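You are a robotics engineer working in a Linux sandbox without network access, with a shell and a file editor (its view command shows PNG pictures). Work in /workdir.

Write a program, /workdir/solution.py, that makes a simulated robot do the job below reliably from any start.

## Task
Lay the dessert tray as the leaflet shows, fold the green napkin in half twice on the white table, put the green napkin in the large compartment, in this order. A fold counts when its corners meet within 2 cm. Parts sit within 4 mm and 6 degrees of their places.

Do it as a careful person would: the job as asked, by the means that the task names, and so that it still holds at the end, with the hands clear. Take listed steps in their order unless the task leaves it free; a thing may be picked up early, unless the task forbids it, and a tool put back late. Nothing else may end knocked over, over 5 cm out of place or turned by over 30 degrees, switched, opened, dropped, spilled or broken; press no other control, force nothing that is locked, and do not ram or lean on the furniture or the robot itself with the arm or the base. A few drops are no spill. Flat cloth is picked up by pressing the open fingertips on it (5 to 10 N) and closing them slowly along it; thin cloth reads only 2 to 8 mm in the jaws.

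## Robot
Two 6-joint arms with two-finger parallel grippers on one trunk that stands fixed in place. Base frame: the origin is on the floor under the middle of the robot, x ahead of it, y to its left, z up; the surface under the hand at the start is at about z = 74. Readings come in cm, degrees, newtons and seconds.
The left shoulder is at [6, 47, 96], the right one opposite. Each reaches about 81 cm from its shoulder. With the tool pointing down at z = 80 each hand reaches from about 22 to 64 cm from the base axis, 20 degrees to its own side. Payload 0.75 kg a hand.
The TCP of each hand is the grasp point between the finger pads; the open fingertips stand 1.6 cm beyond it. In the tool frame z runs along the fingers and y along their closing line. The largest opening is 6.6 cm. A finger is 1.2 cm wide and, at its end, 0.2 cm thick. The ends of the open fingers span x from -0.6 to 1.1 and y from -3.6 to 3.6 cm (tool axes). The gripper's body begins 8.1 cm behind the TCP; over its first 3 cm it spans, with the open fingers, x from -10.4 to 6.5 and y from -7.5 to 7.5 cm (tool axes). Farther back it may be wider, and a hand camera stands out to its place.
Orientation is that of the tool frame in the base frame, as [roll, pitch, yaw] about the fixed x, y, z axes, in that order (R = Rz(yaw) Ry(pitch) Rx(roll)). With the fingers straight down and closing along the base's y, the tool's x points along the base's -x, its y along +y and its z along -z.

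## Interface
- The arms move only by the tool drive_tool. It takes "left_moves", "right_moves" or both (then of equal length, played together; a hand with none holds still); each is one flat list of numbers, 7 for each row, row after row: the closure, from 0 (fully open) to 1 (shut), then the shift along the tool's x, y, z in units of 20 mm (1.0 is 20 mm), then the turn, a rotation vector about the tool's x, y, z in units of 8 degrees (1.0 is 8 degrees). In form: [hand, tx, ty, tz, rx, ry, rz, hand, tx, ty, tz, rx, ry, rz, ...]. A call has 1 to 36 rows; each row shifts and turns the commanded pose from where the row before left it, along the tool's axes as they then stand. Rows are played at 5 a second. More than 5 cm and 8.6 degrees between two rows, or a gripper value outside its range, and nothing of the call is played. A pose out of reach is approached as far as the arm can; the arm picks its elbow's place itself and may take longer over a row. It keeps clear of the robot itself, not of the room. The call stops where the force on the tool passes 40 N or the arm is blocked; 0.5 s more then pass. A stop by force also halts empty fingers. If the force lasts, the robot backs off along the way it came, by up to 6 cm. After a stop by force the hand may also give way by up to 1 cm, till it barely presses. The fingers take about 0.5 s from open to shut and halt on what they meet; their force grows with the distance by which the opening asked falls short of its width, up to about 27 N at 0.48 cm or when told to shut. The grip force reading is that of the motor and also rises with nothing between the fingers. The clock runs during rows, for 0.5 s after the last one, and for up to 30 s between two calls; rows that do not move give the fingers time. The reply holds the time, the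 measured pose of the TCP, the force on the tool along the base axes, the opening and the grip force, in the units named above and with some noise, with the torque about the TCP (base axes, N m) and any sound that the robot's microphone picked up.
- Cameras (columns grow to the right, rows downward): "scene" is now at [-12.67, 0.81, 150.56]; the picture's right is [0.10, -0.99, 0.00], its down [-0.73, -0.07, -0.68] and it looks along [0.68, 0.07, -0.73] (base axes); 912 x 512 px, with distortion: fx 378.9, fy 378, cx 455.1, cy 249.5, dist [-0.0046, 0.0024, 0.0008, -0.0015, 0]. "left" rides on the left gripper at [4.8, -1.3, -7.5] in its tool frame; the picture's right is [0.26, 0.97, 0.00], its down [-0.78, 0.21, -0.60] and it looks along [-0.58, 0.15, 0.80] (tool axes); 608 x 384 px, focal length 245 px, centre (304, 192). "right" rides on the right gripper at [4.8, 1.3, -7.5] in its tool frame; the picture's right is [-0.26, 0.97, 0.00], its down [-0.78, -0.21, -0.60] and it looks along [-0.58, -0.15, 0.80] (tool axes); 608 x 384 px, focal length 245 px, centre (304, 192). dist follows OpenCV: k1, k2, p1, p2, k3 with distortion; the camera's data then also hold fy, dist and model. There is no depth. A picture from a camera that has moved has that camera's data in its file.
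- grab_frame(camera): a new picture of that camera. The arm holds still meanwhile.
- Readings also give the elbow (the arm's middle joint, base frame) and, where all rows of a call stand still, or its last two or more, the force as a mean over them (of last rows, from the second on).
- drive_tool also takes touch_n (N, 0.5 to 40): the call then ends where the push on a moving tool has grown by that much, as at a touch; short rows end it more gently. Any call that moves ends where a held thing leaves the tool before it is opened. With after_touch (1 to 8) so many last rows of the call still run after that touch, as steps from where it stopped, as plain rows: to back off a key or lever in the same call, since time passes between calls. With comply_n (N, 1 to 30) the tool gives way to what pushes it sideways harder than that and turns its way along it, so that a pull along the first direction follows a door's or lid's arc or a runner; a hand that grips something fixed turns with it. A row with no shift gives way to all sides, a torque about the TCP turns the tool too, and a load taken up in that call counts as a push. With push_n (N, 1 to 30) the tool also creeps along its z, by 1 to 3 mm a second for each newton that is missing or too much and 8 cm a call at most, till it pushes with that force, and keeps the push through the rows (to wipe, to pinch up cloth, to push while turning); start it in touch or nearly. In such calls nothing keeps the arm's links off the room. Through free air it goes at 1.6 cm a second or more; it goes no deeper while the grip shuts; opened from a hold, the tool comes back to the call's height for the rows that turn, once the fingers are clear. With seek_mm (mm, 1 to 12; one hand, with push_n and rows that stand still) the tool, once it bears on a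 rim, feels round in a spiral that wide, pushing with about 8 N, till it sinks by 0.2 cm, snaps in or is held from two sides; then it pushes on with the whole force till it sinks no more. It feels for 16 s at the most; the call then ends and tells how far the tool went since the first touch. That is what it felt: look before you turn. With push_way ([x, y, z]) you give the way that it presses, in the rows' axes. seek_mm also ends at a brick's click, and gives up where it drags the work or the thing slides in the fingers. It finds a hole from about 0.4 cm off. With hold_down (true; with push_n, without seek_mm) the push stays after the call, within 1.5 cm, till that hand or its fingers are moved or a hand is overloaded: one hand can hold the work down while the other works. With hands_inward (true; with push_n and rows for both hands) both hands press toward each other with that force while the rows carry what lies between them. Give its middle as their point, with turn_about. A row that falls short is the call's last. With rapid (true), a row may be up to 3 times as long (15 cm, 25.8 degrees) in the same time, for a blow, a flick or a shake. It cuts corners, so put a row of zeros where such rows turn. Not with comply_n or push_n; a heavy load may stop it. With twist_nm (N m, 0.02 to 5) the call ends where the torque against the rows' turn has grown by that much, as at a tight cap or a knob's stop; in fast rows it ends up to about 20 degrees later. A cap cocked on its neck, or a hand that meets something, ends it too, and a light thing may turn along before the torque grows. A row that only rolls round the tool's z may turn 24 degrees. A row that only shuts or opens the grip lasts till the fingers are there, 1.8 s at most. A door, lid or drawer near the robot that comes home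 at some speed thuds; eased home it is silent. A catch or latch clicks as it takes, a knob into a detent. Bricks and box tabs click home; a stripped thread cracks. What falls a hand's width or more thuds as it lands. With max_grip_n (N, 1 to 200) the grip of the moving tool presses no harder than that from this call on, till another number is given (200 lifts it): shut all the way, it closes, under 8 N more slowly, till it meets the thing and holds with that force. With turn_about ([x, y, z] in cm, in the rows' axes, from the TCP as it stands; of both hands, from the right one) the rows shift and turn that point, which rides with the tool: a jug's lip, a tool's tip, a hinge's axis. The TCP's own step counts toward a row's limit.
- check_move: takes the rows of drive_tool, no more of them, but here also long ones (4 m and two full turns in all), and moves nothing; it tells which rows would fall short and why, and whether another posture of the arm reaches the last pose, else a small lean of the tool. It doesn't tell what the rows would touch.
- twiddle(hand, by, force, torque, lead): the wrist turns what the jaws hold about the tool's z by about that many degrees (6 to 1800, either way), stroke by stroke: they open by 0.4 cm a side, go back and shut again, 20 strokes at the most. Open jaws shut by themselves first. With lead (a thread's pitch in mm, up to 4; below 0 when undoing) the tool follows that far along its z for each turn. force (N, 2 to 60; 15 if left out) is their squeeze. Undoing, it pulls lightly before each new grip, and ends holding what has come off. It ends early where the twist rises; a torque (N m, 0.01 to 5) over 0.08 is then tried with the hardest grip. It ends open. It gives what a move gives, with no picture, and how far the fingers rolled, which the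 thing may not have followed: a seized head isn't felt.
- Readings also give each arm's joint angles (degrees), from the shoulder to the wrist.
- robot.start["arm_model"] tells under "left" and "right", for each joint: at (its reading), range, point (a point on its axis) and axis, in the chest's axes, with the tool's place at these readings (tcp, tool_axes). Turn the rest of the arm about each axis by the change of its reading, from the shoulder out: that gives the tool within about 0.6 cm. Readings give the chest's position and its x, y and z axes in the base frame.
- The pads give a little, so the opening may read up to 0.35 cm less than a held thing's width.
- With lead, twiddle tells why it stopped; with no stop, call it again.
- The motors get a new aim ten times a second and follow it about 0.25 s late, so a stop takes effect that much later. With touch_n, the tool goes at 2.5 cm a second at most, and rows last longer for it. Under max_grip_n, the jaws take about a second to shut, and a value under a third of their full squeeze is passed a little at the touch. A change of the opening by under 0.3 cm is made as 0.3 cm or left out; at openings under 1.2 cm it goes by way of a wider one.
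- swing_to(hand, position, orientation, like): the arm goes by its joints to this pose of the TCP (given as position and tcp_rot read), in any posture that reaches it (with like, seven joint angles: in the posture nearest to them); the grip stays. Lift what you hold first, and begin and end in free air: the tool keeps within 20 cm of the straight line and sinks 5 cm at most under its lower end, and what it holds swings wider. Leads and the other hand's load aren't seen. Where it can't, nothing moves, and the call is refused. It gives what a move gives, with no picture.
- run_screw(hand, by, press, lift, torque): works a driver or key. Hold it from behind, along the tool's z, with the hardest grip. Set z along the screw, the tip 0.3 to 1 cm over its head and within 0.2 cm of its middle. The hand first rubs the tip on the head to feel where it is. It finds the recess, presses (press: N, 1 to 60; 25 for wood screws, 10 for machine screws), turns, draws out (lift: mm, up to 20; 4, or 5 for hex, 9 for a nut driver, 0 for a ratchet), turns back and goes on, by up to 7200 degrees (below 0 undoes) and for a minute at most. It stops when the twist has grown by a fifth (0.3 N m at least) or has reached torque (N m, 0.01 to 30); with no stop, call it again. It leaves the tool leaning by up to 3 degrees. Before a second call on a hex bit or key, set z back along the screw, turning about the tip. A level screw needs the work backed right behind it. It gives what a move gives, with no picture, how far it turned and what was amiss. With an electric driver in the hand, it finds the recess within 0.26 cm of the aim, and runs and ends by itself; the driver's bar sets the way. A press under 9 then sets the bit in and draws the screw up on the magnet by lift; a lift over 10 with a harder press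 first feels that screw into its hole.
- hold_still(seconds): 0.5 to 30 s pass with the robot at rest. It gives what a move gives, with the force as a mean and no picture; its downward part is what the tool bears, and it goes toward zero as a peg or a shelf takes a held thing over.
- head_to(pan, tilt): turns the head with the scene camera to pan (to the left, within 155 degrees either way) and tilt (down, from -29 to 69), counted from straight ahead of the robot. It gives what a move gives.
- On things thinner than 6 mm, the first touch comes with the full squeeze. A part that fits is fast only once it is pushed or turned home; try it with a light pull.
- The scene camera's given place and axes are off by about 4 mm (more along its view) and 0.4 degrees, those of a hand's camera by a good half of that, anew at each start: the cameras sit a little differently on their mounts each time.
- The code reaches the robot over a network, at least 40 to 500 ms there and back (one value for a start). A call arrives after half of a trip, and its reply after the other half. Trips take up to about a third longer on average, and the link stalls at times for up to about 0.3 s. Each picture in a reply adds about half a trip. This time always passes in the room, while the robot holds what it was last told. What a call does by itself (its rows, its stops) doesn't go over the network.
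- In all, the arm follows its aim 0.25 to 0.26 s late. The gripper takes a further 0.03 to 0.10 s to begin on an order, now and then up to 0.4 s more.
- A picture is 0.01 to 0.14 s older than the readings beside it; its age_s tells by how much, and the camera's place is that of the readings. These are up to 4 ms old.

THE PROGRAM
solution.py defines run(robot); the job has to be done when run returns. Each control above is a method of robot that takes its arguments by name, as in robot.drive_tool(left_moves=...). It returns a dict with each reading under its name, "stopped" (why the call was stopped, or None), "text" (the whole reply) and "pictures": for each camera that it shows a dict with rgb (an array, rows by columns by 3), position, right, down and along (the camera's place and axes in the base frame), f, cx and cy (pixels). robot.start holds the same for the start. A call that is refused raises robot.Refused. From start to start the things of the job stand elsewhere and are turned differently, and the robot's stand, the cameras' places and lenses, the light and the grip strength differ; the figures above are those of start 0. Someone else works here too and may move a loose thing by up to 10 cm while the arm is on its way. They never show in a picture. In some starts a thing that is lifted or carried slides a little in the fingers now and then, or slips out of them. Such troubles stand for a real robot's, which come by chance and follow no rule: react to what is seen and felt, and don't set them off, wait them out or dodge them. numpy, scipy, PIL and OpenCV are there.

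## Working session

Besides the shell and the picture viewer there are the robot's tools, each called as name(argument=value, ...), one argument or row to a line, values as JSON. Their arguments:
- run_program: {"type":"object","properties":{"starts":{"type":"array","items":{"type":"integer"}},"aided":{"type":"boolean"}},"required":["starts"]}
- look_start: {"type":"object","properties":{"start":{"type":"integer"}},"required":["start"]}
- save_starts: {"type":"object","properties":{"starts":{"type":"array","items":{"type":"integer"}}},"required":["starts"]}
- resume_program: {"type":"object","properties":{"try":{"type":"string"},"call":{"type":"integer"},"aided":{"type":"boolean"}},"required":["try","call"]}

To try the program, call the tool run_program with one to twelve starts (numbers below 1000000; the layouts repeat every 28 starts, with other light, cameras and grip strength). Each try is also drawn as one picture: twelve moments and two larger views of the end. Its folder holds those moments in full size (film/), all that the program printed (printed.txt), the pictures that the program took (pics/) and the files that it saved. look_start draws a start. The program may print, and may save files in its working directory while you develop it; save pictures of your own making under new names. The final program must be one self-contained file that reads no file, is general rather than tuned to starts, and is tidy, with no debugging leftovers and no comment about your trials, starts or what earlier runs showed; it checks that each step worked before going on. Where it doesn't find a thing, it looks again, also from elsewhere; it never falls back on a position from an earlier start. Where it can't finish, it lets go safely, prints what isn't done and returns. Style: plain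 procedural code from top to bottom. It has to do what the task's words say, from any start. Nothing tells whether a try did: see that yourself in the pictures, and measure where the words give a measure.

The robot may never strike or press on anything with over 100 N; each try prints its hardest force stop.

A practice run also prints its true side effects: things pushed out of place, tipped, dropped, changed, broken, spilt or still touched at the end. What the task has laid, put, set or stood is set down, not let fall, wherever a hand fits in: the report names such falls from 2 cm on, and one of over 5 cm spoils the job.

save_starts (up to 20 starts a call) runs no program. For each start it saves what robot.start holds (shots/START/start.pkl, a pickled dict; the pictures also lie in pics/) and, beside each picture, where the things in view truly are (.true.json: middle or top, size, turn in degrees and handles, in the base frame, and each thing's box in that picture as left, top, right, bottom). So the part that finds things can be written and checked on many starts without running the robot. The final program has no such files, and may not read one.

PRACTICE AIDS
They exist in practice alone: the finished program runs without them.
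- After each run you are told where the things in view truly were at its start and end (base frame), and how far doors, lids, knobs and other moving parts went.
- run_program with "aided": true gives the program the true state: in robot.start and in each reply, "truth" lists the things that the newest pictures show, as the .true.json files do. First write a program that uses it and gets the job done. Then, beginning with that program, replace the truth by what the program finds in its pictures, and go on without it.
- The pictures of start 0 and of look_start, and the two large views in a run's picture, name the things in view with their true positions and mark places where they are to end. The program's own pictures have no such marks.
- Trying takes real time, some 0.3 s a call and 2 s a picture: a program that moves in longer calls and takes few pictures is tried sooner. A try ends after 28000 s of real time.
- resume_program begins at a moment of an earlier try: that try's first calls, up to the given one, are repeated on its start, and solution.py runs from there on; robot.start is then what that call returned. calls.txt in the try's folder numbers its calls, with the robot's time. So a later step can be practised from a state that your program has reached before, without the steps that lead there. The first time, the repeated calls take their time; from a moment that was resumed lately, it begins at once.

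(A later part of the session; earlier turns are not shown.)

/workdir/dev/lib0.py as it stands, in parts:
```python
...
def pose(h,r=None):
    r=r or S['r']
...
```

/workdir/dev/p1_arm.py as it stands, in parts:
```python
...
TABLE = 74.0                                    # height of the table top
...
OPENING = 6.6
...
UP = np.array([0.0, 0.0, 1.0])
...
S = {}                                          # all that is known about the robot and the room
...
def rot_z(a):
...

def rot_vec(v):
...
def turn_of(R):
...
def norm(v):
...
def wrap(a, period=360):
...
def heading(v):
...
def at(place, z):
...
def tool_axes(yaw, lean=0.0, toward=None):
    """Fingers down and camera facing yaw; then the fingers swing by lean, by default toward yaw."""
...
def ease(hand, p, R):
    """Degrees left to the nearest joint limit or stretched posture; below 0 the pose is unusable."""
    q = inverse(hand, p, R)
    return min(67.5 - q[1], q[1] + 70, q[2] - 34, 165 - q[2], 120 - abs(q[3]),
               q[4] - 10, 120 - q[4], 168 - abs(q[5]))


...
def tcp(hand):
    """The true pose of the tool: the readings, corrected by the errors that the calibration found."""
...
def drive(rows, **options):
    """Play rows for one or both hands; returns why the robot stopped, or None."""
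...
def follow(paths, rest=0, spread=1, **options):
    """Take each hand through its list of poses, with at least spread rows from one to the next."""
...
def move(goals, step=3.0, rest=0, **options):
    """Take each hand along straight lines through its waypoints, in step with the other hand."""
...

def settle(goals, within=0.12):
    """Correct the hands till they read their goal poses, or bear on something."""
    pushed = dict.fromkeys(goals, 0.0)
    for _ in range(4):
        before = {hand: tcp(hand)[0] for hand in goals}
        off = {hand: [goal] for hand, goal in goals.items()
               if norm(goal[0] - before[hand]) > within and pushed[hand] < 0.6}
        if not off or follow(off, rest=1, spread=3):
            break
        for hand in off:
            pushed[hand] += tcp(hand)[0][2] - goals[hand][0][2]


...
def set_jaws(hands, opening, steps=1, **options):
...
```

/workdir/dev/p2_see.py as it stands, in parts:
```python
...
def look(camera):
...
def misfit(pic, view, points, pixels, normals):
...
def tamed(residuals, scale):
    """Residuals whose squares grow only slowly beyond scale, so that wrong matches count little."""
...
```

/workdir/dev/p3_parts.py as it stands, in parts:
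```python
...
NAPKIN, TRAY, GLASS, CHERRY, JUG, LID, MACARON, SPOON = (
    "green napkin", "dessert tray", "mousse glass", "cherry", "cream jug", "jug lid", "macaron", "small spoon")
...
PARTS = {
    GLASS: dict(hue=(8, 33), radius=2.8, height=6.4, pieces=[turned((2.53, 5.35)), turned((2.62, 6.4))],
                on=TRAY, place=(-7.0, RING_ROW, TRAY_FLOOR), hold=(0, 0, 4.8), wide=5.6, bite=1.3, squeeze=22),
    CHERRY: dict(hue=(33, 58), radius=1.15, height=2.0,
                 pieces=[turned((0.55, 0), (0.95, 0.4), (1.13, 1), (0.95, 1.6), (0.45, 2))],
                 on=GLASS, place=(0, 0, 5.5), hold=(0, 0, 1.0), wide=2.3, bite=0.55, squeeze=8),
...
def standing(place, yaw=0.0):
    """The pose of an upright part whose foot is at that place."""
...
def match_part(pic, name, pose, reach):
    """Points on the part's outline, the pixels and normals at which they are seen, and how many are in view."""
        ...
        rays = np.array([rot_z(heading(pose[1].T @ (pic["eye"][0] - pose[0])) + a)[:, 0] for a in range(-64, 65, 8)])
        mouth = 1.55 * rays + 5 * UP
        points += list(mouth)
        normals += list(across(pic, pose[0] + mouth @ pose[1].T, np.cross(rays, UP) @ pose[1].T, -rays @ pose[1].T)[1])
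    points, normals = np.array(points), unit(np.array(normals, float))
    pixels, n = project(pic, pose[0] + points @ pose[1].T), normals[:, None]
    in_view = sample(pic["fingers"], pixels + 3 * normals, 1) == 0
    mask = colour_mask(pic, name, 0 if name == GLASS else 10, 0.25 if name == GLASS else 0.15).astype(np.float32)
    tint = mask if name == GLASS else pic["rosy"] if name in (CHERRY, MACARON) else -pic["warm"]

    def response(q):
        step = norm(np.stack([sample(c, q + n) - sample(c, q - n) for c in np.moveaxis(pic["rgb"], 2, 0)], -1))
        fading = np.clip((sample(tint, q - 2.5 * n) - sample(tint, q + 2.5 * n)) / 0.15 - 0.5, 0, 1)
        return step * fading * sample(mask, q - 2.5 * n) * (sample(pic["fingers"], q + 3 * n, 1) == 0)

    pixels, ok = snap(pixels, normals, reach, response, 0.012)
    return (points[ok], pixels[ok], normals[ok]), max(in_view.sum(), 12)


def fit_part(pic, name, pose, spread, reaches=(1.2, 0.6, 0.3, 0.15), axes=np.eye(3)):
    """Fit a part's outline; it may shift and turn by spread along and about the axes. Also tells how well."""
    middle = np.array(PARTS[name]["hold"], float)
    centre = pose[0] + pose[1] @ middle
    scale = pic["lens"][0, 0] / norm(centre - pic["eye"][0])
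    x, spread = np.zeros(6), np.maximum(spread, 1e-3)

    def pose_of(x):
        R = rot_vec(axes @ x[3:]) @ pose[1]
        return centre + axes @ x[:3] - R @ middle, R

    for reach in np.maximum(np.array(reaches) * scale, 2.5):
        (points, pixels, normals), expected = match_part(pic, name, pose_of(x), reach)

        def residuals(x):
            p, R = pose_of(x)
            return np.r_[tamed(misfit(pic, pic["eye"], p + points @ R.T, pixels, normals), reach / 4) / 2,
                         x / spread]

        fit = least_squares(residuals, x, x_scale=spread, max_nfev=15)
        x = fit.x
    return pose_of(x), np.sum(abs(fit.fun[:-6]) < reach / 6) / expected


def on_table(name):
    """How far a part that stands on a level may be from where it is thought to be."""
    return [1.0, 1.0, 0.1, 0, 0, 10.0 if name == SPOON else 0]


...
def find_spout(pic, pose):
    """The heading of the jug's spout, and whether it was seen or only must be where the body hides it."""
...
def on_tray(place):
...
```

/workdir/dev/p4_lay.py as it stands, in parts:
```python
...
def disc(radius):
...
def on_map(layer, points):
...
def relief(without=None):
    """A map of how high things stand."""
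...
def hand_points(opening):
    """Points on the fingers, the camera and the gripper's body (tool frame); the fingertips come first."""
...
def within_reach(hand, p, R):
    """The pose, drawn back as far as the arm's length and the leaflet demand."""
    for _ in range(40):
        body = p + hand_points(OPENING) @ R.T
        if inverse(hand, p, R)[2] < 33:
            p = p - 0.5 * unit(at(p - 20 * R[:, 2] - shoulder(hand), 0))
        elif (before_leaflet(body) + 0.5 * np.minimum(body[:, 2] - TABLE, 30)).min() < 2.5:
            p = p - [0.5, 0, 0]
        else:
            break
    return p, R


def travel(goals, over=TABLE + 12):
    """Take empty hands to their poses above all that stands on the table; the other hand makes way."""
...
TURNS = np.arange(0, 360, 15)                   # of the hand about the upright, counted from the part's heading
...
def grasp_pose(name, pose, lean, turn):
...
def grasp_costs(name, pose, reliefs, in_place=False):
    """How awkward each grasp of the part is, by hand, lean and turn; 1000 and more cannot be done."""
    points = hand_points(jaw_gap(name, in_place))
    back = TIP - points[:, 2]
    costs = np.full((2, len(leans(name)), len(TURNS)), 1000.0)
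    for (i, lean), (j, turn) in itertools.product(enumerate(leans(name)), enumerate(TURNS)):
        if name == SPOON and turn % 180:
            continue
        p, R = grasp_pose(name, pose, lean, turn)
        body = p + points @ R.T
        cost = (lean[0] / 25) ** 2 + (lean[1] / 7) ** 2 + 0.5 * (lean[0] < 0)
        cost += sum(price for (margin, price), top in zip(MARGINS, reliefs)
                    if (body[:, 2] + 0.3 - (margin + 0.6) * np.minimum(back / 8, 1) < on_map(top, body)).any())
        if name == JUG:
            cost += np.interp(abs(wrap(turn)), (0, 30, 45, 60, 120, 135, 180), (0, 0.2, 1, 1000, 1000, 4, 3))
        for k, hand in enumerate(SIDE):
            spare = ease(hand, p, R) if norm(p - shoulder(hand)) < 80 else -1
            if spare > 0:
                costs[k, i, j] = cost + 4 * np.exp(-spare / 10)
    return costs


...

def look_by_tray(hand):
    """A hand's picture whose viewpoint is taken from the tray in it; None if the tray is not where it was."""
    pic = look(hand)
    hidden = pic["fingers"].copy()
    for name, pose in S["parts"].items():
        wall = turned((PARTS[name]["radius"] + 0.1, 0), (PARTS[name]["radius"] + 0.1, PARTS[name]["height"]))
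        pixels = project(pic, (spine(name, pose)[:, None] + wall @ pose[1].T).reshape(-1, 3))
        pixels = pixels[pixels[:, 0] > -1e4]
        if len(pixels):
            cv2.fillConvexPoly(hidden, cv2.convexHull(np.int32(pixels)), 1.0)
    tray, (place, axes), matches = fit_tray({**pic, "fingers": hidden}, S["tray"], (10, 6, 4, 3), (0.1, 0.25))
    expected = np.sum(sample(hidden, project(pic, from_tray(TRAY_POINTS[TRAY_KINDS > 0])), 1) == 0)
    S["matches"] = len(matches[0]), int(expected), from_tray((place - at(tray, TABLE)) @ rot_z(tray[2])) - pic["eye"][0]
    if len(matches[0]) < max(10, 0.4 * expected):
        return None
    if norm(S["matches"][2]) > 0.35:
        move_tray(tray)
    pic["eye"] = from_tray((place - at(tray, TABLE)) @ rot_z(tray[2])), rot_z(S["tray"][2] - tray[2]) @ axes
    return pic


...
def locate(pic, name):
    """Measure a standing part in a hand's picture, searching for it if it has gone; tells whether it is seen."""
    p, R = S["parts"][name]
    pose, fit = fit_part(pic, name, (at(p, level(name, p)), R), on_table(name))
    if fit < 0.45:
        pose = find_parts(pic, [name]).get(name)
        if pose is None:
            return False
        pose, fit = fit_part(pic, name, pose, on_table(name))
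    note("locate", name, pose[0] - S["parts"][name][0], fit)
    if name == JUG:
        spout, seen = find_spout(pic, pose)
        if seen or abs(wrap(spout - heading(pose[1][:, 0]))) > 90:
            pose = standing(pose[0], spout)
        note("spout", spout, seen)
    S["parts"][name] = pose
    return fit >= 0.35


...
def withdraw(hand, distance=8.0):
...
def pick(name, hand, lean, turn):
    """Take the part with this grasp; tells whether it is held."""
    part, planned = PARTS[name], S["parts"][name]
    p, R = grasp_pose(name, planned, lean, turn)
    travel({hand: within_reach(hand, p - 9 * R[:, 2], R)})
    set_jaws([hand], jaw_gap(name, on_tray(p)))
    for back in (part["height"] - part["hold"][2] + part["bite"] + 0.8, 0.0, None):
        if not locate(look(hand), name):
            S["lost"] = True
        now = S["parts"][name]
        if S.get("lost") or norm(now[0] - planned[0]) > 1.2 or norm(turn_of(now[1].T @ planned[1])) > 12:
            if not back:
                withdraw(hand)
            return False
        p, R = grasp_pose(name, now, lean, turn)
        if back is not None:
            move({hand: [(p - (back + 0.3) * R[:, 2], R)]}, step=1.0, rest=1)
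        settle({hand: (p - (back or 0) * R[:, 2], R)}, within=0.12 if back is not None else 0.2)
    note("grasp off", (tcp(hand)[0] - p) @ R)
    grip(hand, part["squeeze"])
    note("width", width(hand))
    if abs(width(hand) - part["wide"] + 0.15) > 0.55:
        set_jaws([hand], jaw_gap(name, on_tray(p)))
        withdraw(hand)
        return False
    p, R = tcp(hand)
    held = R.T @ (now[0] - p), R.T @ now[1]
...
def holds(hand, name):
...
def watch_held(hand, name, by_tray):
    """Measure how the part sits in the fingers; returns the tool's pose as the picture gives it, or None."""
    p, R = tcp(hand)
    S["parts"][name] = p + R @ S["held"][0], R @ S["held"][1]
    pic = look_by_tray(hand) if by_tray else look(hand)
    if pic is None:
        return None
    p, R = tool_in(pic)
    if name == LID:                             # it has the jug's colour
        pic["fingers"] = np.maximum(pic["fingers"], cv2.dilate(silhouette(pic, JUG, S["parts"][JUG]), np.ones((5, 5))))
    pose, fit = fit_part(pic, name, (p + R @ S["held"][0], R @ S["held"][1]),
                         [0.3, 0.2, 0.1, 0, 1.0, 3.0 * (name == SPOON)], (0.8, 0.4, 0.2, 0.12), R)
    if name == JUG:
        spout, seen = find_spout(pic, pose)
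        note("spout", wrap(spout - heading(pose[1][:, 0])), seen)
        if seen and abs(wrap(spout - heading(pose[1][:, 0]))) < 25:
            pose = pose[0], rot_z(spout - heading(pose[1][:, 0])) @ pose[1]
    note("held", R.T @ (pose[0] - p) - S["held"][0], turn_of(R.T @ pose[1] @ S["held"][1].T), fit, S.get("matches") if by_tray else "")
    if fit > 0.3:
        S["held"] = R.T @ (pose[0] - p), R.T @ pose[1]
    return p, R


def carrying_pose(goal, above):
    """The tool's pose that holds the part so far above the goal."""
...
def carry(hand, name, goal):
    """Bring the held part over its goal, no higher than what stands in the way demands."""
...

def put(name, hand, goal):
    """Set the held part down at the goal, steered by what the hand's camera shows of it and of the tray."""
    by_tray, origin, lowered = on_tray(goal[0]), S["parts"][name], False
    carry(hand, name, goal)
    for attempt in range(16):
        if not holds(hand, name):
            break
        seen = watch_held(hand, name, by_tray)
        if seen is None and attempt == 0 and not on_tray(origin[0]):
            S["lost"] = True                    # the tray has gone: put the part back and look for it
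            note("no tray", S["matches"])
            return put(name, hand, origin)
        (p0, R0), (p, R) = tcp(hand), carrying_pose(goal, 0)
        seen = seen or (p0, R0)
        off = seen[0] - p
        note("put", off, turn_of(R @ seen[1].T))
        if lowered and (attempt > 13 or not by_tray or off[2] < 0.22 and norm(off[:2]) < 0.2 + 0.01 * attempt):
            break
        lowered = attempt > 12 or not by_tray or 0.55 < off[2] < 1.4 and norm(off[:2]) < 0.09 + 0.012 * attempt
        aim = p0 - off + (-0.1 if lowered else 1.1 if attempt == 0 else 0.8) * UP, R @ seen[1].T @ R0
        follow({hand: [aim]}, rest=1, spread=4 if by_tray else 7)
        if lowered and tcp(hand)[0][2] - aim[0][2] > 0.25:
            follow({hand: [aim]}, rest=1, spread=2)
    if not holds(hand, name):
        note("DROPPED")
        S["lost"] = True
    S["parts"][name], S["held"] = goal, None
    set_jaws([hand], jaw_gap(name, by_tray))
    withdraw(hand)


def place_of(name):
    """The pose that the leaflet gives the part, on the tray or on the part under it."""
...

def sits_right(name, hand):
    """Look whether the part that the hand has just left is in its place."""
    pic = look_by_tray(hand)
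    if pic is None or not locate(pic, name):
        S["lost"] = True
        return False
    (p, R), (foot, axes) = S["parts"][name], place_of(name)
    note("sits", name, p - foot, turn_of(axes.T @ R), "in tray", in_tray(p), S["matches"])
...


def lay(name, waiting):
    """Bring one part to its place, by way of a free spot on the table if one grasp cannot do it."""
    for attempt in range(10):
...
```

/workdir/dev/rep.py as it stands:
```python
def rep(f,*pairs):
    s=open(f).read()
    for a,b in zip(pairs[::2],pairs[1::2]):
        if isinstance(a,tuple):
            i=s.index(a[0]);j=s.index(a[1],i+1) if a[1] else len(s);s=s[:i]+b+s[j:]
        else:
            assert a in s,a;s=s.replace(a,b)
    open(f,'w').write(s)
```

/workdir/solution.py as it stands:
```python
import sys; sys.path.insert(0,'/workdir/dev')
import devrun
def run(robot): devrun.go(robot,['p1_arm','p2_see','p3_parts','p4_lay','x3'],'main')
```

```bash
cd /workdir/dev; sed -i "s/'x3'/'x2'/" ../solution.py; python - <<'E'
from rep import rep
rep('p1_arm.py','q[2] - 34,','q[2] - 44,',('def settle','def way'),'''def settle(hand, goal, axis=None, point=(0, 0, 0), within=0.06):
    """Creep a point of the tool forward along the axis onto the goal, or till it bears on something.

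    Sideways it is steered by the wrist alone, whose joints stick the least. Returns how far it stays short.
    """
    asked, first = 0.0, None
    for _ in range(16):
        p, R = tcp(hand)
        ahead = R[:, 2] if axis is None else axis
        x, y, short = np.linalg.solve(np.column_stack([R[:, 0], R[:, 1], ahead]), goal - p - R @ point)
        first = short if first is None else first
        strain, aside = asked - (first - short), np.hypot(x, y)
        if strain > 0.65 or short < 0.08 and aside < within:
            break
        step = np.clip(short, 0, 0.3) * (aside < max(2 * within, 0.3 * short))
        x, y = np.array([x, y]) * min(0.85, 0.4 / max(aside, 0.1))
        asked += step
        if drive({hand: [np.r_[S["closure"][hand], (step * ahead @ R + [x, y, 0]) / 2, np.degrees([-y, x, 0]) / 160]]}):
            return short
    if strain > 0.25:
        drive({hand: [np.r_[S["closure"][hand], (0.15 - strain) * ahead @ R / 2, 0, 0, 0]]})
    return short


''')
rep('p3_parts.py',('def fit_part','def on_table'),'''def fit_part(pics, name, pose, spread, reaches=(1.0, 0.5, 0.3, 0.15), axes=np.eye(3)):
    """Fit a part's outline; it may shift and turn by spread along and about the axes. Also tells how well."""
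    middle = np.array(PARTS[name]["hold"], float)
    centre = pose[0] + pose[1] @ middle
    scale = pics[0]["lens"][0, 0] / norm(centre - pics[0]["eye"][0])
    x, spread = np.zeros(6), np.maximum(spread, 1e-3)

    def pose_of(x):
        R = rot_vec(axes @ x[3:]) @ pose[1]
        return centre + axes @ x[:3] - R @ middle, R

    for reach in np.maximum(np.array(reaches) * scale, 2.5):
        matches = [match_part(pic, name, pose_of(x), reach) for pic in pics]

        def residuals(x):
            p, R = pose_of(x)
            off = [misfit(pic, pic["eye"], p + points @ R.T, pixels, normals)
                   for pic, ((points, pixels, normals), _) in zip(pics, matches)]
            return np.r_[tamed(np.concatenate(off), reach / 4) / 2, x / spread]

        fit = least_squares(residuals, x, x_scale=spread, max_nfev=15)
        x = fit.x
    return pose_of(x), np.sum(abs(fit.fun[:-6]) < reach / 6) / sum(expected for _, expected in matches)


''','fit_part(pic, name,','fit_part([pic], name,',
'''else -pic["warm"]
''','''else -pic["warm"]
    if name == MACARON:                         # its filling is no part of the outline
        tint = cv2.morphologyEx(tint, cv2.MORPH_CLOSE, np.ones((17, 17)))
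''')
rep('p4_lay.py','fit_part(pic, name,','fit_part([pic], name,','[2] < 33:','[2] < 42:',
'cost = (lean[0] / 25) ** 2 + (lean[1] / 7) ** 2','cost = (lean[0] / (13 if in_place and name in (CHERRY, LID) else 25)) ** 2 + (lean[1] / 7) ** 2',
('    for back in (part["height"]','    note("grasp off"'),'''    for back in (part["height"] - part["hold"][2] + part["bite"] + 1.2, 0.8, None):
        if not locate(look(hand), name):
            S["lost"] = True
        now = S["parts"][name]
        if S.get("lost") or norm(now[0] - planned[0]) > 1.2 or norm(turn_of(now[1].T @ planned[1])) > 12:
            withdraw(hand, 9 - (p - tcp(hand)[0]) @ R[:, 2])
            return False
        p, R = grasp_pose(name, now, lean, turn)
        if back:
            move({hand: [(p - back * R[:, 2], R)]}, step=1.0, rest=1)
        settle(hand, p - (back if back and back > 1 else 0) * R[:, 2], within=0.12)
''',
'''            pose = pose[0], rot_z(spout - heading(pose[1][:, 0])) @ pose[1]''','''            pose = pose[0], rot_z(0.7 * wrap(spout - heading(pose[1][:, 0]))) @ pose[1]''',
('def put(','    if not holds(hand, name):\n        note'),'''def put(name, hand, goal):
    """Set the held part down at the goal, steered by what the hand's camera shows of it and of the tray."""
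    by_tray, origin = on_tray(goal[0]), S["parts"][name]
    carry(hand, name, goal)
    for nudge, above in itertools.product(NUDGES if by_tray else NUDGES[:1], (1.5, 0.7, -0.08)):
        if not holds(hand, name):
            break
        seen, (p0, R0) = watch_held(hand, name, by_tray), tcp(hand)
        if seen is None and above > 1 and not on_tray(origin[0]):
            S["lost"] = True                    # the tray has gone: put the part back and look for it
            note("no tray", S["matches"])
            return put(name, hand, origin)
        p, R = seen or (p0, R0)
        aim = p0 + R0 @ R.T @ (goal[0] - p) + R0 @ at(nudge, 0), R0 @ R.T @ goal[1]
        note("put", p + R @ S["held"][0] - goal[0], turn_of(R @ S["held"][1] @ goal[1].T))
        if above > 1:
            follow({hand: [carrying_pose(aim, above)]}, rest=1, spread=4)
            continue
        short = settle(hand, aim[0] + above * UP, -UP, S["held"][0], 0.06 if by_tray and above > 0 else 0.12)
        if above < 0:
            note("down", tcp(hand)[0] + tcp(hand)[1] @ S["held"][0] - aim[0])
            if short < 0.25 or not by_tray or nudge == NUDGES[-1]:
                break
            move({hand: [(tcp(hand)[0] + 2.2 * UP, R0)]}, step=1.0, rest=1)
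''',
('def sits_right','def lay('),'''def side_view(hand, name, away_from):
    """A pose from which the hand's camera sees the part aslant, unhidden and from another side."""
    target, top = S["parts"][name][0] + PARTS[name]["height"] * UP, cv2.dilate(relief(without=name), disc(1.5))
    views = []
    for yaw, lean in itertools.product(TURNS, (0, 15, 30)):
        R, ray = tool_axes(yaw, lean), tool_axes(yaw, 42)[:, 2]
        p = target - 21 * ray - R @ (S["mount"][hand][0] * [1, 0, 1])
        p[2] = max(p[2], TABLE + 11)
        sight, body = np.linspace(target - 7 * ray, target - 20 * ray, 14), p + hand_points(OPENING) @ R.T
        if ease(hand, p, R) > 0 and (body[:, 2] > on_map(top, body)).all():
            hidden = (sight[:, 2] - 2 < on_map(top, sight)).any()
            views.append((100 * hidden + abs(abs(wrap(yaw - away_from)) - 90) + 200 / (ease(hand, p, R) + 5), p, R))
    return min(views, key=lambda view: view[0])[1:] if views else tcp(hand)


def sits_right(name, hand):
    """Look from two sides whether the part that the hand has just left sits level in its place."""
    set_jaws([hand], OPENING)
    first = look_by_tray(hand)
    if first is None or not locate(first, name):
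        S["lost"] = True
        return False
    travel({hand: side_view(hand, name, heading(-tcp(hand)[1][:, 0]))})
    pics = [pic for pic in (first, look_by_tray(hand)) if pic]
    (p, R), fit = fit_part(pics, name, S["parts"][name], [0.5, 0.5, 0.4, 0 if name == SPOON else 8, 8, 5 * (name == SPOON)],
                           (0.6, 0.3, 0.2, 0.15), S["parts"][name][1])
    foot, axes = place_of(name)
    top = np.multiply(PARTS[name]["hold"], UP)
    off, tilt = p + R @ top - top - foot, np.degrees(np.arccos(min(R[2, 2], 1)))
    yaw = heading(R[:, 0])
    if name == JUG:
        spout, seen = find_spout(first, standing(p + 5 * (R[:, 2] - UP)))
        yaw = spout if seen else yaw
    S["parts"][name] = standing(foot + at(off, 0), yaw)
    note("sits", name, off, "tilt", tilt, "yaw", wrap(yaw - S["tray"][2]), "fit", fit, len(pics))
    return (norm(off[:2]) < 0.27 and off[2] < 0.25 and (tilt < 5 or name == CHERRY)
            and (name not in (JUG, SPOON) or abs(wrap(yaw - S["tray"][2])) < 3.5))


''','''def look_by_tray''','''# Where the part is aimed (tool frame), try after try, till it sinks into its ring.
NUDGES = [(0, 0), (0.1, 0), (-0.12, 0), (0, 0.12), (0, -0.12), (0.22, 0), (-0.24, 0)]


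def look_by_tray''')
E
python t10.py | grep -e FAIL -e '([23][0-9])'
```

```text
4 ass:r30(4) rry:l30(16)r10(6) jug:FAIL lid:FAIL ron:r30(5) oon:r10(5) 5
5 ass:r10(2) rry:r20(7) jug:l20(16)r20(8) lid:l0(10)r20(4) ron:r30(14) oon:FAIL 5
7 ass:r40(8) rry:l20(11)r0(4) jug:l-30(20)r10(2) lid:r40(23)r0(0) ron:l40(15)r0(1) oon:r40(11) 7
10 ass:l30(10)r0(0) rry:r0(4) jug:r0(2) lid:r20(4) ron:r50(23) oon:l0(11)r0(4) 3
19 ass:r40(8) rry:r40(20)r0(3) jug:r-10(4) lid:r10(2) ron:r30(5) oon:r0(1) 4
23 ass:r10(2) rry:r10(5) jug:r-30(8) lid:r-20(8) ron:r30(15) oon:FAIL 6
```

```bash
cd /workdir; ls; ls dev; cat solution.py; cat dev/devrun.py; cat dev/x2.py; cat dev/p1_arm.py
```

```text
dev
pics
runs
shots
solution.py
start0
__pycache__
a.png
b.png
c.png
cal.pkl
cal6.pkl
cal7.pkl
devrun.py
fit0.py
fit1.py
fit2.py
fit3.py
fit4.py
fit5.py
fit6.py
fr.py
lg.py
lib0.py
m0.png
m1.png
m2.png
m3.png
mont.py
off.py
p1_arm.py
p2_see.py
p3_parts.py
p4_lay.py
rep.py
res.sh
sr.py
t1.py
t10.py
t11.py
t12.py
t2.py
t3.py
t4.py
t5.py
t6.py
t7.py
t8.py
t9.py
tr.py
truth.py
util.py
v.py
x1.py
x2.py
x3.py
import sys; sys.path.insert(0,'/workdir/dev')
import devrun
def run(robot): devrun.go(robot,['p1_arm','p2_see','p3_parts','p4_lay','x2'],'main')
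"""dev-only wrapper: logs every call"""
import pickle,time,cv2,sys,traceback,numpy as np
np.set_printoptions(precision=2,suppress=True,linewidth=220)
class Logged:
    def __init__(s,robot):
        s.robot=robot;s.start=robot.start;s.Refused=robot.Refused;s.log=[];s.last=robot.start;s.t0=time.time();s.truth={};s.n=0;s.S={};s.tag=''
        s.truth.update({t['name']:t for t in robot.start.get('truth') or []})
    def __getattr__(s,name):
        def call(**k):
            r=getattr(s.robot,name)(**k);s.n+=1
            s.truth.update({t['name']:t for t in r.get('truth') or []})
            who='>'.join(f.name for f in traceback.extract_stack()[-5:-1])
            if name=='grab_frame':
                q=dict(r['pictures'][k['camera']]);q['rgb']=cv2.imencode('.png',q['rgb'])[1];q['n']=s.n;q['who']=who
                q['S']=pickle.dumps({a:b for a,b in s.S.items() if a not in('robot','reply')})
                s.log.append(('pic',k['camera'],s.tag,q,{a:b for a,b in s.last.items() if a!='pictures'},list(s.truth.values())))
            else:
                if 'left_position' in r: s.last=r
                s.log.append((name,k,who,{a:b for a,b in r.items() if a!='pictures'},s.n))
                if r.get('stopped') and 'touch_n' not in k: print('  STOP',s.n,who,r['stopped'][:150])
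            return r
        return call
    def save(s):
        pickle.dump(s.log,open('log.pkl','wb'));print('real',round(time.time()-s.t0))
def load(*parts):
    g={}
    g['note']=lambda *a:print(getattr(g.get('L'),'n',''),*[round(float(x),2) if isinstance(x,(float,np.floating)) else x for x in a])
    for p in parts: exec(compile(open(f'/workdir/dev/{p}.py').read(),p+'.py','exec'),g)
    return g
def go(robot,parts,main):
    g=load(*parts);L=Logged(robot);L.S=g['S'];g['L']=L
    out=sys.stdout;sys.stdout=open('out.txt','w',buffering=1)
    try: g[main](L)
    except Exception: traceback.print_exc(file=sys.stdout);print(traceback.format_exc()[-700:],file=out)
    finally: L.save();sys.stdout=out
def main(robot):
    begin(robot);survey()
    note(S['tray'],S['edge'],S['leaflet'],S['error'])
    names=list(PARTS)
    for k,n in enumerate(names):
        try: lay(n,names[k:])
        except Unfinished as e: print('UNFINISHED',e)
    take_stock([])
    T=L.truth;t=T[TRAY]
    for n in names:
        m=PARTS[n]['on'] if PARTS[n]['on']!=TRAY else n;e=(np.array(T[n]['centre'])-t['centre'])[:2]@rot_z(t['yaw'])[:2,:2]-PARTS[m]['place'][:2]
        print('RESULT',n[-3:],'%.0f,%.0f'%tuple(e*10),*(['y%d'%wrap(T[n]['yaw']-t['yaw'])] if n in(JUG,SPOON) else []),*(['TILT',T[n]['tilt']] if T[n]['tilt'] else []))
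"""Lay the dessert tray, fold the napkin in half twice and put it in the large compartment.

Lengths are in cm and angles in degrees; places are in the base frame unless said otherwise.
"""
import itertools

import cv2
import numpy as np
from scipy import ndimage
from scipy.optimize import least_squares
from scipy.spatial.transform import Rotation

TABLE = 74.0                                    # height of the table top
TIP = 1.6                                       # fingertips beyond the TCP
OPENING = 6.6
SIDE = {"left": 1, "right": -1}
UP = np.array([0.0, 0.0, 1.0])
FLANGE = np.array([[0.0, 0, 1], [0, 1, 0], [-1, 0, 0]])     # tool axes in the last link
# Usual size of an arm's errors: joint offsets, camera shift and turn, base shift and tilt, link lengths.
ARM_ERRORS = np.array([0.8, 0.3, 0.3, 3, 1.5, 3] + [0.2] * 3 + [0.25] * 3 + [0.4, 0.4, 0.2, 0.35, 0.35, 0.15, 0.15])
NO_ERROR = np.zeros(19)

S = {}                                          # all that is known about the robot and the room


# ---------------------------------------------------------------- geometry

def rot_x(a):
    c, s = np.cos(np.radians(a)), np.sin(np.radians(a))
    return np.array([[1, 0, 0], [0, c, -s], [0, s, c]])


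def rot_y(a):
    c, s = np.cos(np.radians(a)), np.sin(np.radians(a))
    return np.array([[c, 0, s], [0, 1, 0], [-s, 0, c]])


def rot_z(a):
    c, s = np.cos(np.radians(a)), np.sin(np.radians(a))
    return np.array([[c, -s, 0], [s, c, 0], [0, 0, 1]])


def rot_vec(v):
    return cv2.Rodrigues(np.radians(np.asarray(v, float)))[0]


def turn_of(R):
    return Rotation.from_matrix(R).as_rotvec(degrees=True)


def norm(v):
    return np.linalg.norm(v, axis=-1)


def unit(v):
    return v / np.maximum(norm(v), 1e-9)[..., None]


def wrap(a, period=360):
    return (a + period / 2) % period - period / 2


def heading(v):
    return np.degrees(np.arctan2(v[1], v[0]))


def at(place, z):
    return np.array([place[0], place[1], z], float)


# ---------------------------------------------------------------- the arms

def shoulder(hand):
    return np.array([6.0, 47.0 * SIDE[hand], 96.0])


def bearing(hand, place):
    return heading(at(place, 0) - shoulder(hand))


def tool_axes(yaw, lean=0.0, toward=None):
    """Fingers down and camera facing yaw; then the fingers swing by lean, by default toward yaw."""
    toward = yaw if toward is None else toward
    return rot_z(toward) @ rot_y(-lean) @ rot_z(yaw - toward) @ np.diag([-1.0, 1, -1])


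def forward(hand, q, error=NO_ERROR):
    """The tool's pose at these joint angles, on an arm that is built with these errors."""
    q = q + error[:6]
    upper = rot_x(error[15]) @ rot_y(error[16]) @ rot_z(q[0]) @ rot_y(q[1])
    fore = upper @ rot_y(q[2] - 90)
    R = fore @ rot_x(q[3]) @ rot_y(q[4]) @ rot_x(q[5]) @ FLANGE
    wrist = shoulder(hand) + error[12:15] + upper @ [6, 0, 30 + error[17]] + (30 + error[18]) * fore[:, 0]
    return wrist + 20 * R[:, 2], R


def inverse(hand, p, R):
    """Joint angles for a pose; beyond the reach, those of the stretched arm."""
    wrist = p - 20 * R[:, 2] - shoulder(hand)
    upper, crank = np.hypot(30, 6), np.degrees(np.arctan2(6, 30))
    d = np.clip(norm(wrist), 5, upper + 29.999)
    rise = np.degrees(np.arcsin(wrist[2] / norm(wrist)))
    a = np.degrees(np.arccos((upper ** 2 + d * d - 900) / (2 * upper * d)))
    b = np.degrees(np.arccos((900 + d * d - upper ** 2) / (60 * d)))
    M = (rot_z(heading(wrist)) @ rot_y(b - rise)).T @ R @ FLANGE.T
    last = np.degrees([np.arctan2(M[1, 0], -M[2, 0]), np.arccos(np.clip(M[0, 0], -1, 1)),
                       np.arctan2(M[0, 1], M[0, 2])])
    return np.array([heading(wrist), 90 - rise - a - crank, a + b + crank, *last])


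def ease(hand, p, R):
    """Degrees left to the nearest joint limit or stretched posture; below 0 the pose is unusable."""
    q = inverse(hand, p, R)
    return min(67.5 - q[1], q[1] + 70, q[2] - 44, 165 - q[2], 120 - abs(q[3]),
               q[4] - 10, 120 - q[4], 168 - abs(q[5]))


def read_joints(hand):
    R = Rotation.from_euler("xyz", S["reply"][hand + "_tcp_rot"], degrees=True).as_matrix()
    return inverse(hand, np.array(S["reply"][hand + "_position"], float), R)


def tcp(hand):
    """The true pose of the tool: the readings, corrected by the errors that the calibration found."""
    return forward(hand, read_joints(hand), S["error"][hand])


def joints_for(hand, p, R):
    """What the joints read when the tool truly has this pose."""
    plain = inverse(hand, p, R)
    q = plain - S["error"][hand][:6]
    return q + plain - inverse(hand, *forward(hand, q, S["error"][hand]))


def width(hand):
    return S["reply"][hand + "_gripper_width"]


def drive(rows, **options):
    """Play rows for one or both hands; returns why the robot stopped, or None."""
    for first in range(0, len(next(iter(rows.values()))), 36):
        moves = {hand + "_moves": [float(v) for row in rows[hand][first:first + 36] for v in row]
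                 for hand in rows}
        S["reply"] = S["robot"].drive_tool(**moves, **options)
        if S["reply"]["stopped"]:
            for hand in rows:
                S["lead"][hand] = np.zeros(6)
            return S["reply"]["stopped"]
    return None


def command_for(q, lead):
    """The command under which the soft joints rest at q, each having last moved in the sense of lead."""
    fore = np.sin(np.radians(q[1] + q[2]))
    load = 0.37 * np.sin(np.radians(q[1] + 11)) + 0.36 * fore
    friction = np.array([0.13, 0.52 + 0.9 * load, 0.35, 0.12, 0.15, 0.18])
    return q + lead * friction - np.array([0, 1.9 * load, 0.4 * fore, 0, 0, 0])


def follow(paths, rest=0, spread=1, **options):
    """Take each hand through its list of poses, with at least spread rows from one to the next."""
    commands = {}
    for hand, poses in paths.items():
        q, lead = read_joints(hand), S["lead"][hand]
        commands[hand] = [command_for(q, lead)]
        for p, R in poses:
            goal = joints_for(hand, p, R)
            moving = abs(goal - q) > [0.05, 0.07, 0.08, 0.15, 0.15, 0.3]
            lead, q = np.where(moving, np.sign(goal - q), lead), np.where(moving, goal, q)
            commands[hand].append(command_for(q, lead))
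        S["lead"][hand] = lead
    rows = {hand: [] for hand in paths}
    for k in range(len(next(iter(paths.values())))):
        for pieces in itertools.count(spread):
            new = {}
            for hand in paths:
                poses = [forward(hand, q) for q in np.linspace(*commands[hand][k:k + 2], pieces + 1)]
                new[hand] = [np.r_[S["closure"][hand], R0.T @ (p1 - p0) / 2, turn_of(R0.T @ R1) / 8]
                             for (p0, R0), (p1, R1) in zip(poses, poses[1:])]
            if all(norm(row[1:4]) < 2.45 and norm(row[4:]) < 1.06 for hand in new for row in new[hand]):
                break
        for hand in paths:
            rows[hand] += new[hand]
    for hand in paths:
        rows[hand] += [[S["closure"][hand], 0, 0, 0, 0, 0, 0]] * rest
    return drive(rows, **options)


def move(goals, step=3.0, rest=0, **options):
    """Take each hand along straight lines through its waypoints, in step with the other hand."""
    paths = {hand: [tcp(hand)] for hand in goals}
    for k in range(len(next(iter(goals.values())))):
        legs = {hand: (goals[hand][k][0] - paths[hand][-1][0],
                       turn_of(paths[hand][-1][1].T @ goals[hand][k][1])) for hand in goals}
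        n = int(np.ceil(max(max(norm(shift) / step, norm(turn) / 7.5, 0.5) for shift, turn in legs.values())))
        for hand, (shift, turn) in legs.items():
            p, R = paths[hand][-1]
            paths[hand] += [(p + shift * i / n, R @ rot_vec(turn * i / n)) for i in range(1, n + 1)]
    return follow({hand: path[1:] for hand, path in paths.items()}, rest, **options)


def settle(hand, goal, axis=None, point=(0, 0, 0), within=0.06):
    """Creep a point of the tool forward along the axis onto the goal, or till it bears on something.

    Sideways it is steered by the wrist alone, whose joints stick the least. Returns how far it stays short.
    """
    asked, first = 0.0, None
    for _ in range(16):
        p, R = tcp(hand)
        ahead = R[:, 2] if axis is None else axis
        x, y, short = np.linalg.solve(np.column_stack([R[:, 0], R[:, 1], ahead]), goal - p - R @ point)
        first = short if first is None else first
        strain, aside = asked - (first - short), np.hypot(x, y)
        if strain > 0.65 or short < 0.08 and aside < within:
            break
        step = np.clip(short, 0, 0.3) * (aside < max(2 * within, 0.3 * short))
        x, y = np.array([x, y]) * min(0.85, 0.4 / max(aside, 0.1))
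        asked += step
        if drive({hand: [np.r_[S["closure"][hand], (step * ahead @ R + [x, y, 0]) / 2, np.degrees([-y, x, 0]) / 160]]}):
            return short
    if strain > 0.25:
        drive({hand: [np.r_[S["closure"][hand], (0.15 - strain) * ahead @ R / 2, 0, 0, 0]]})
    return short


def way(hand, p, R, count=4):
    """Waypoints to a pose, along which the wrist rolls the way round that its joint allows."""
    p0, R0 = tcp(hand)
    roll0, roll1 = inverse(hand, p0, R0)[5], inverse(hand, p, R)[5]
    swing = turn_of((R0 @ rot_z(-roll0)).T @ R @ rot_z(-roll1))
    return [(p0 + t * (p - p0), R0 @ rot_z(-roll0) @ rot_vec(t * swing) @ rot_z(roll0 + t * (roll1 - roll0)))
            for t in np.arange(1, count + 1) / count]


def set_jaws(hands, opening, steps=1, **options):
    rows = {}
    for hand in hands:
        closures = np.linspace(S["closure"][hand], np.clip(1 - opening / OPENING, 0, 1), steps + 1)[1:]
        rows[hand] = [[c, 0, 0, 0, 0, 0, 0] for c in closures]
        S["closure"][hand] = closures[-1]
    return drive(rows, **options)


def park(*hands):
    """Lift the hands and take them to their own sides, out of the scene camera's view of the work."""
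    goals = {}
    for hand in hands:
        p, R = tcp(hand)
        home = np.array([27.0, 67.0 * SIDE[hand], 100.0])
        if norm(p - home) > 3:
            goals[hand] = [(at(q, max(q[2], 95.0)), Q) for q, Q in [(p, R)] + way(hand, home, tool_axes(0))]
    if goals:
        move(goals, step=4.0)
```

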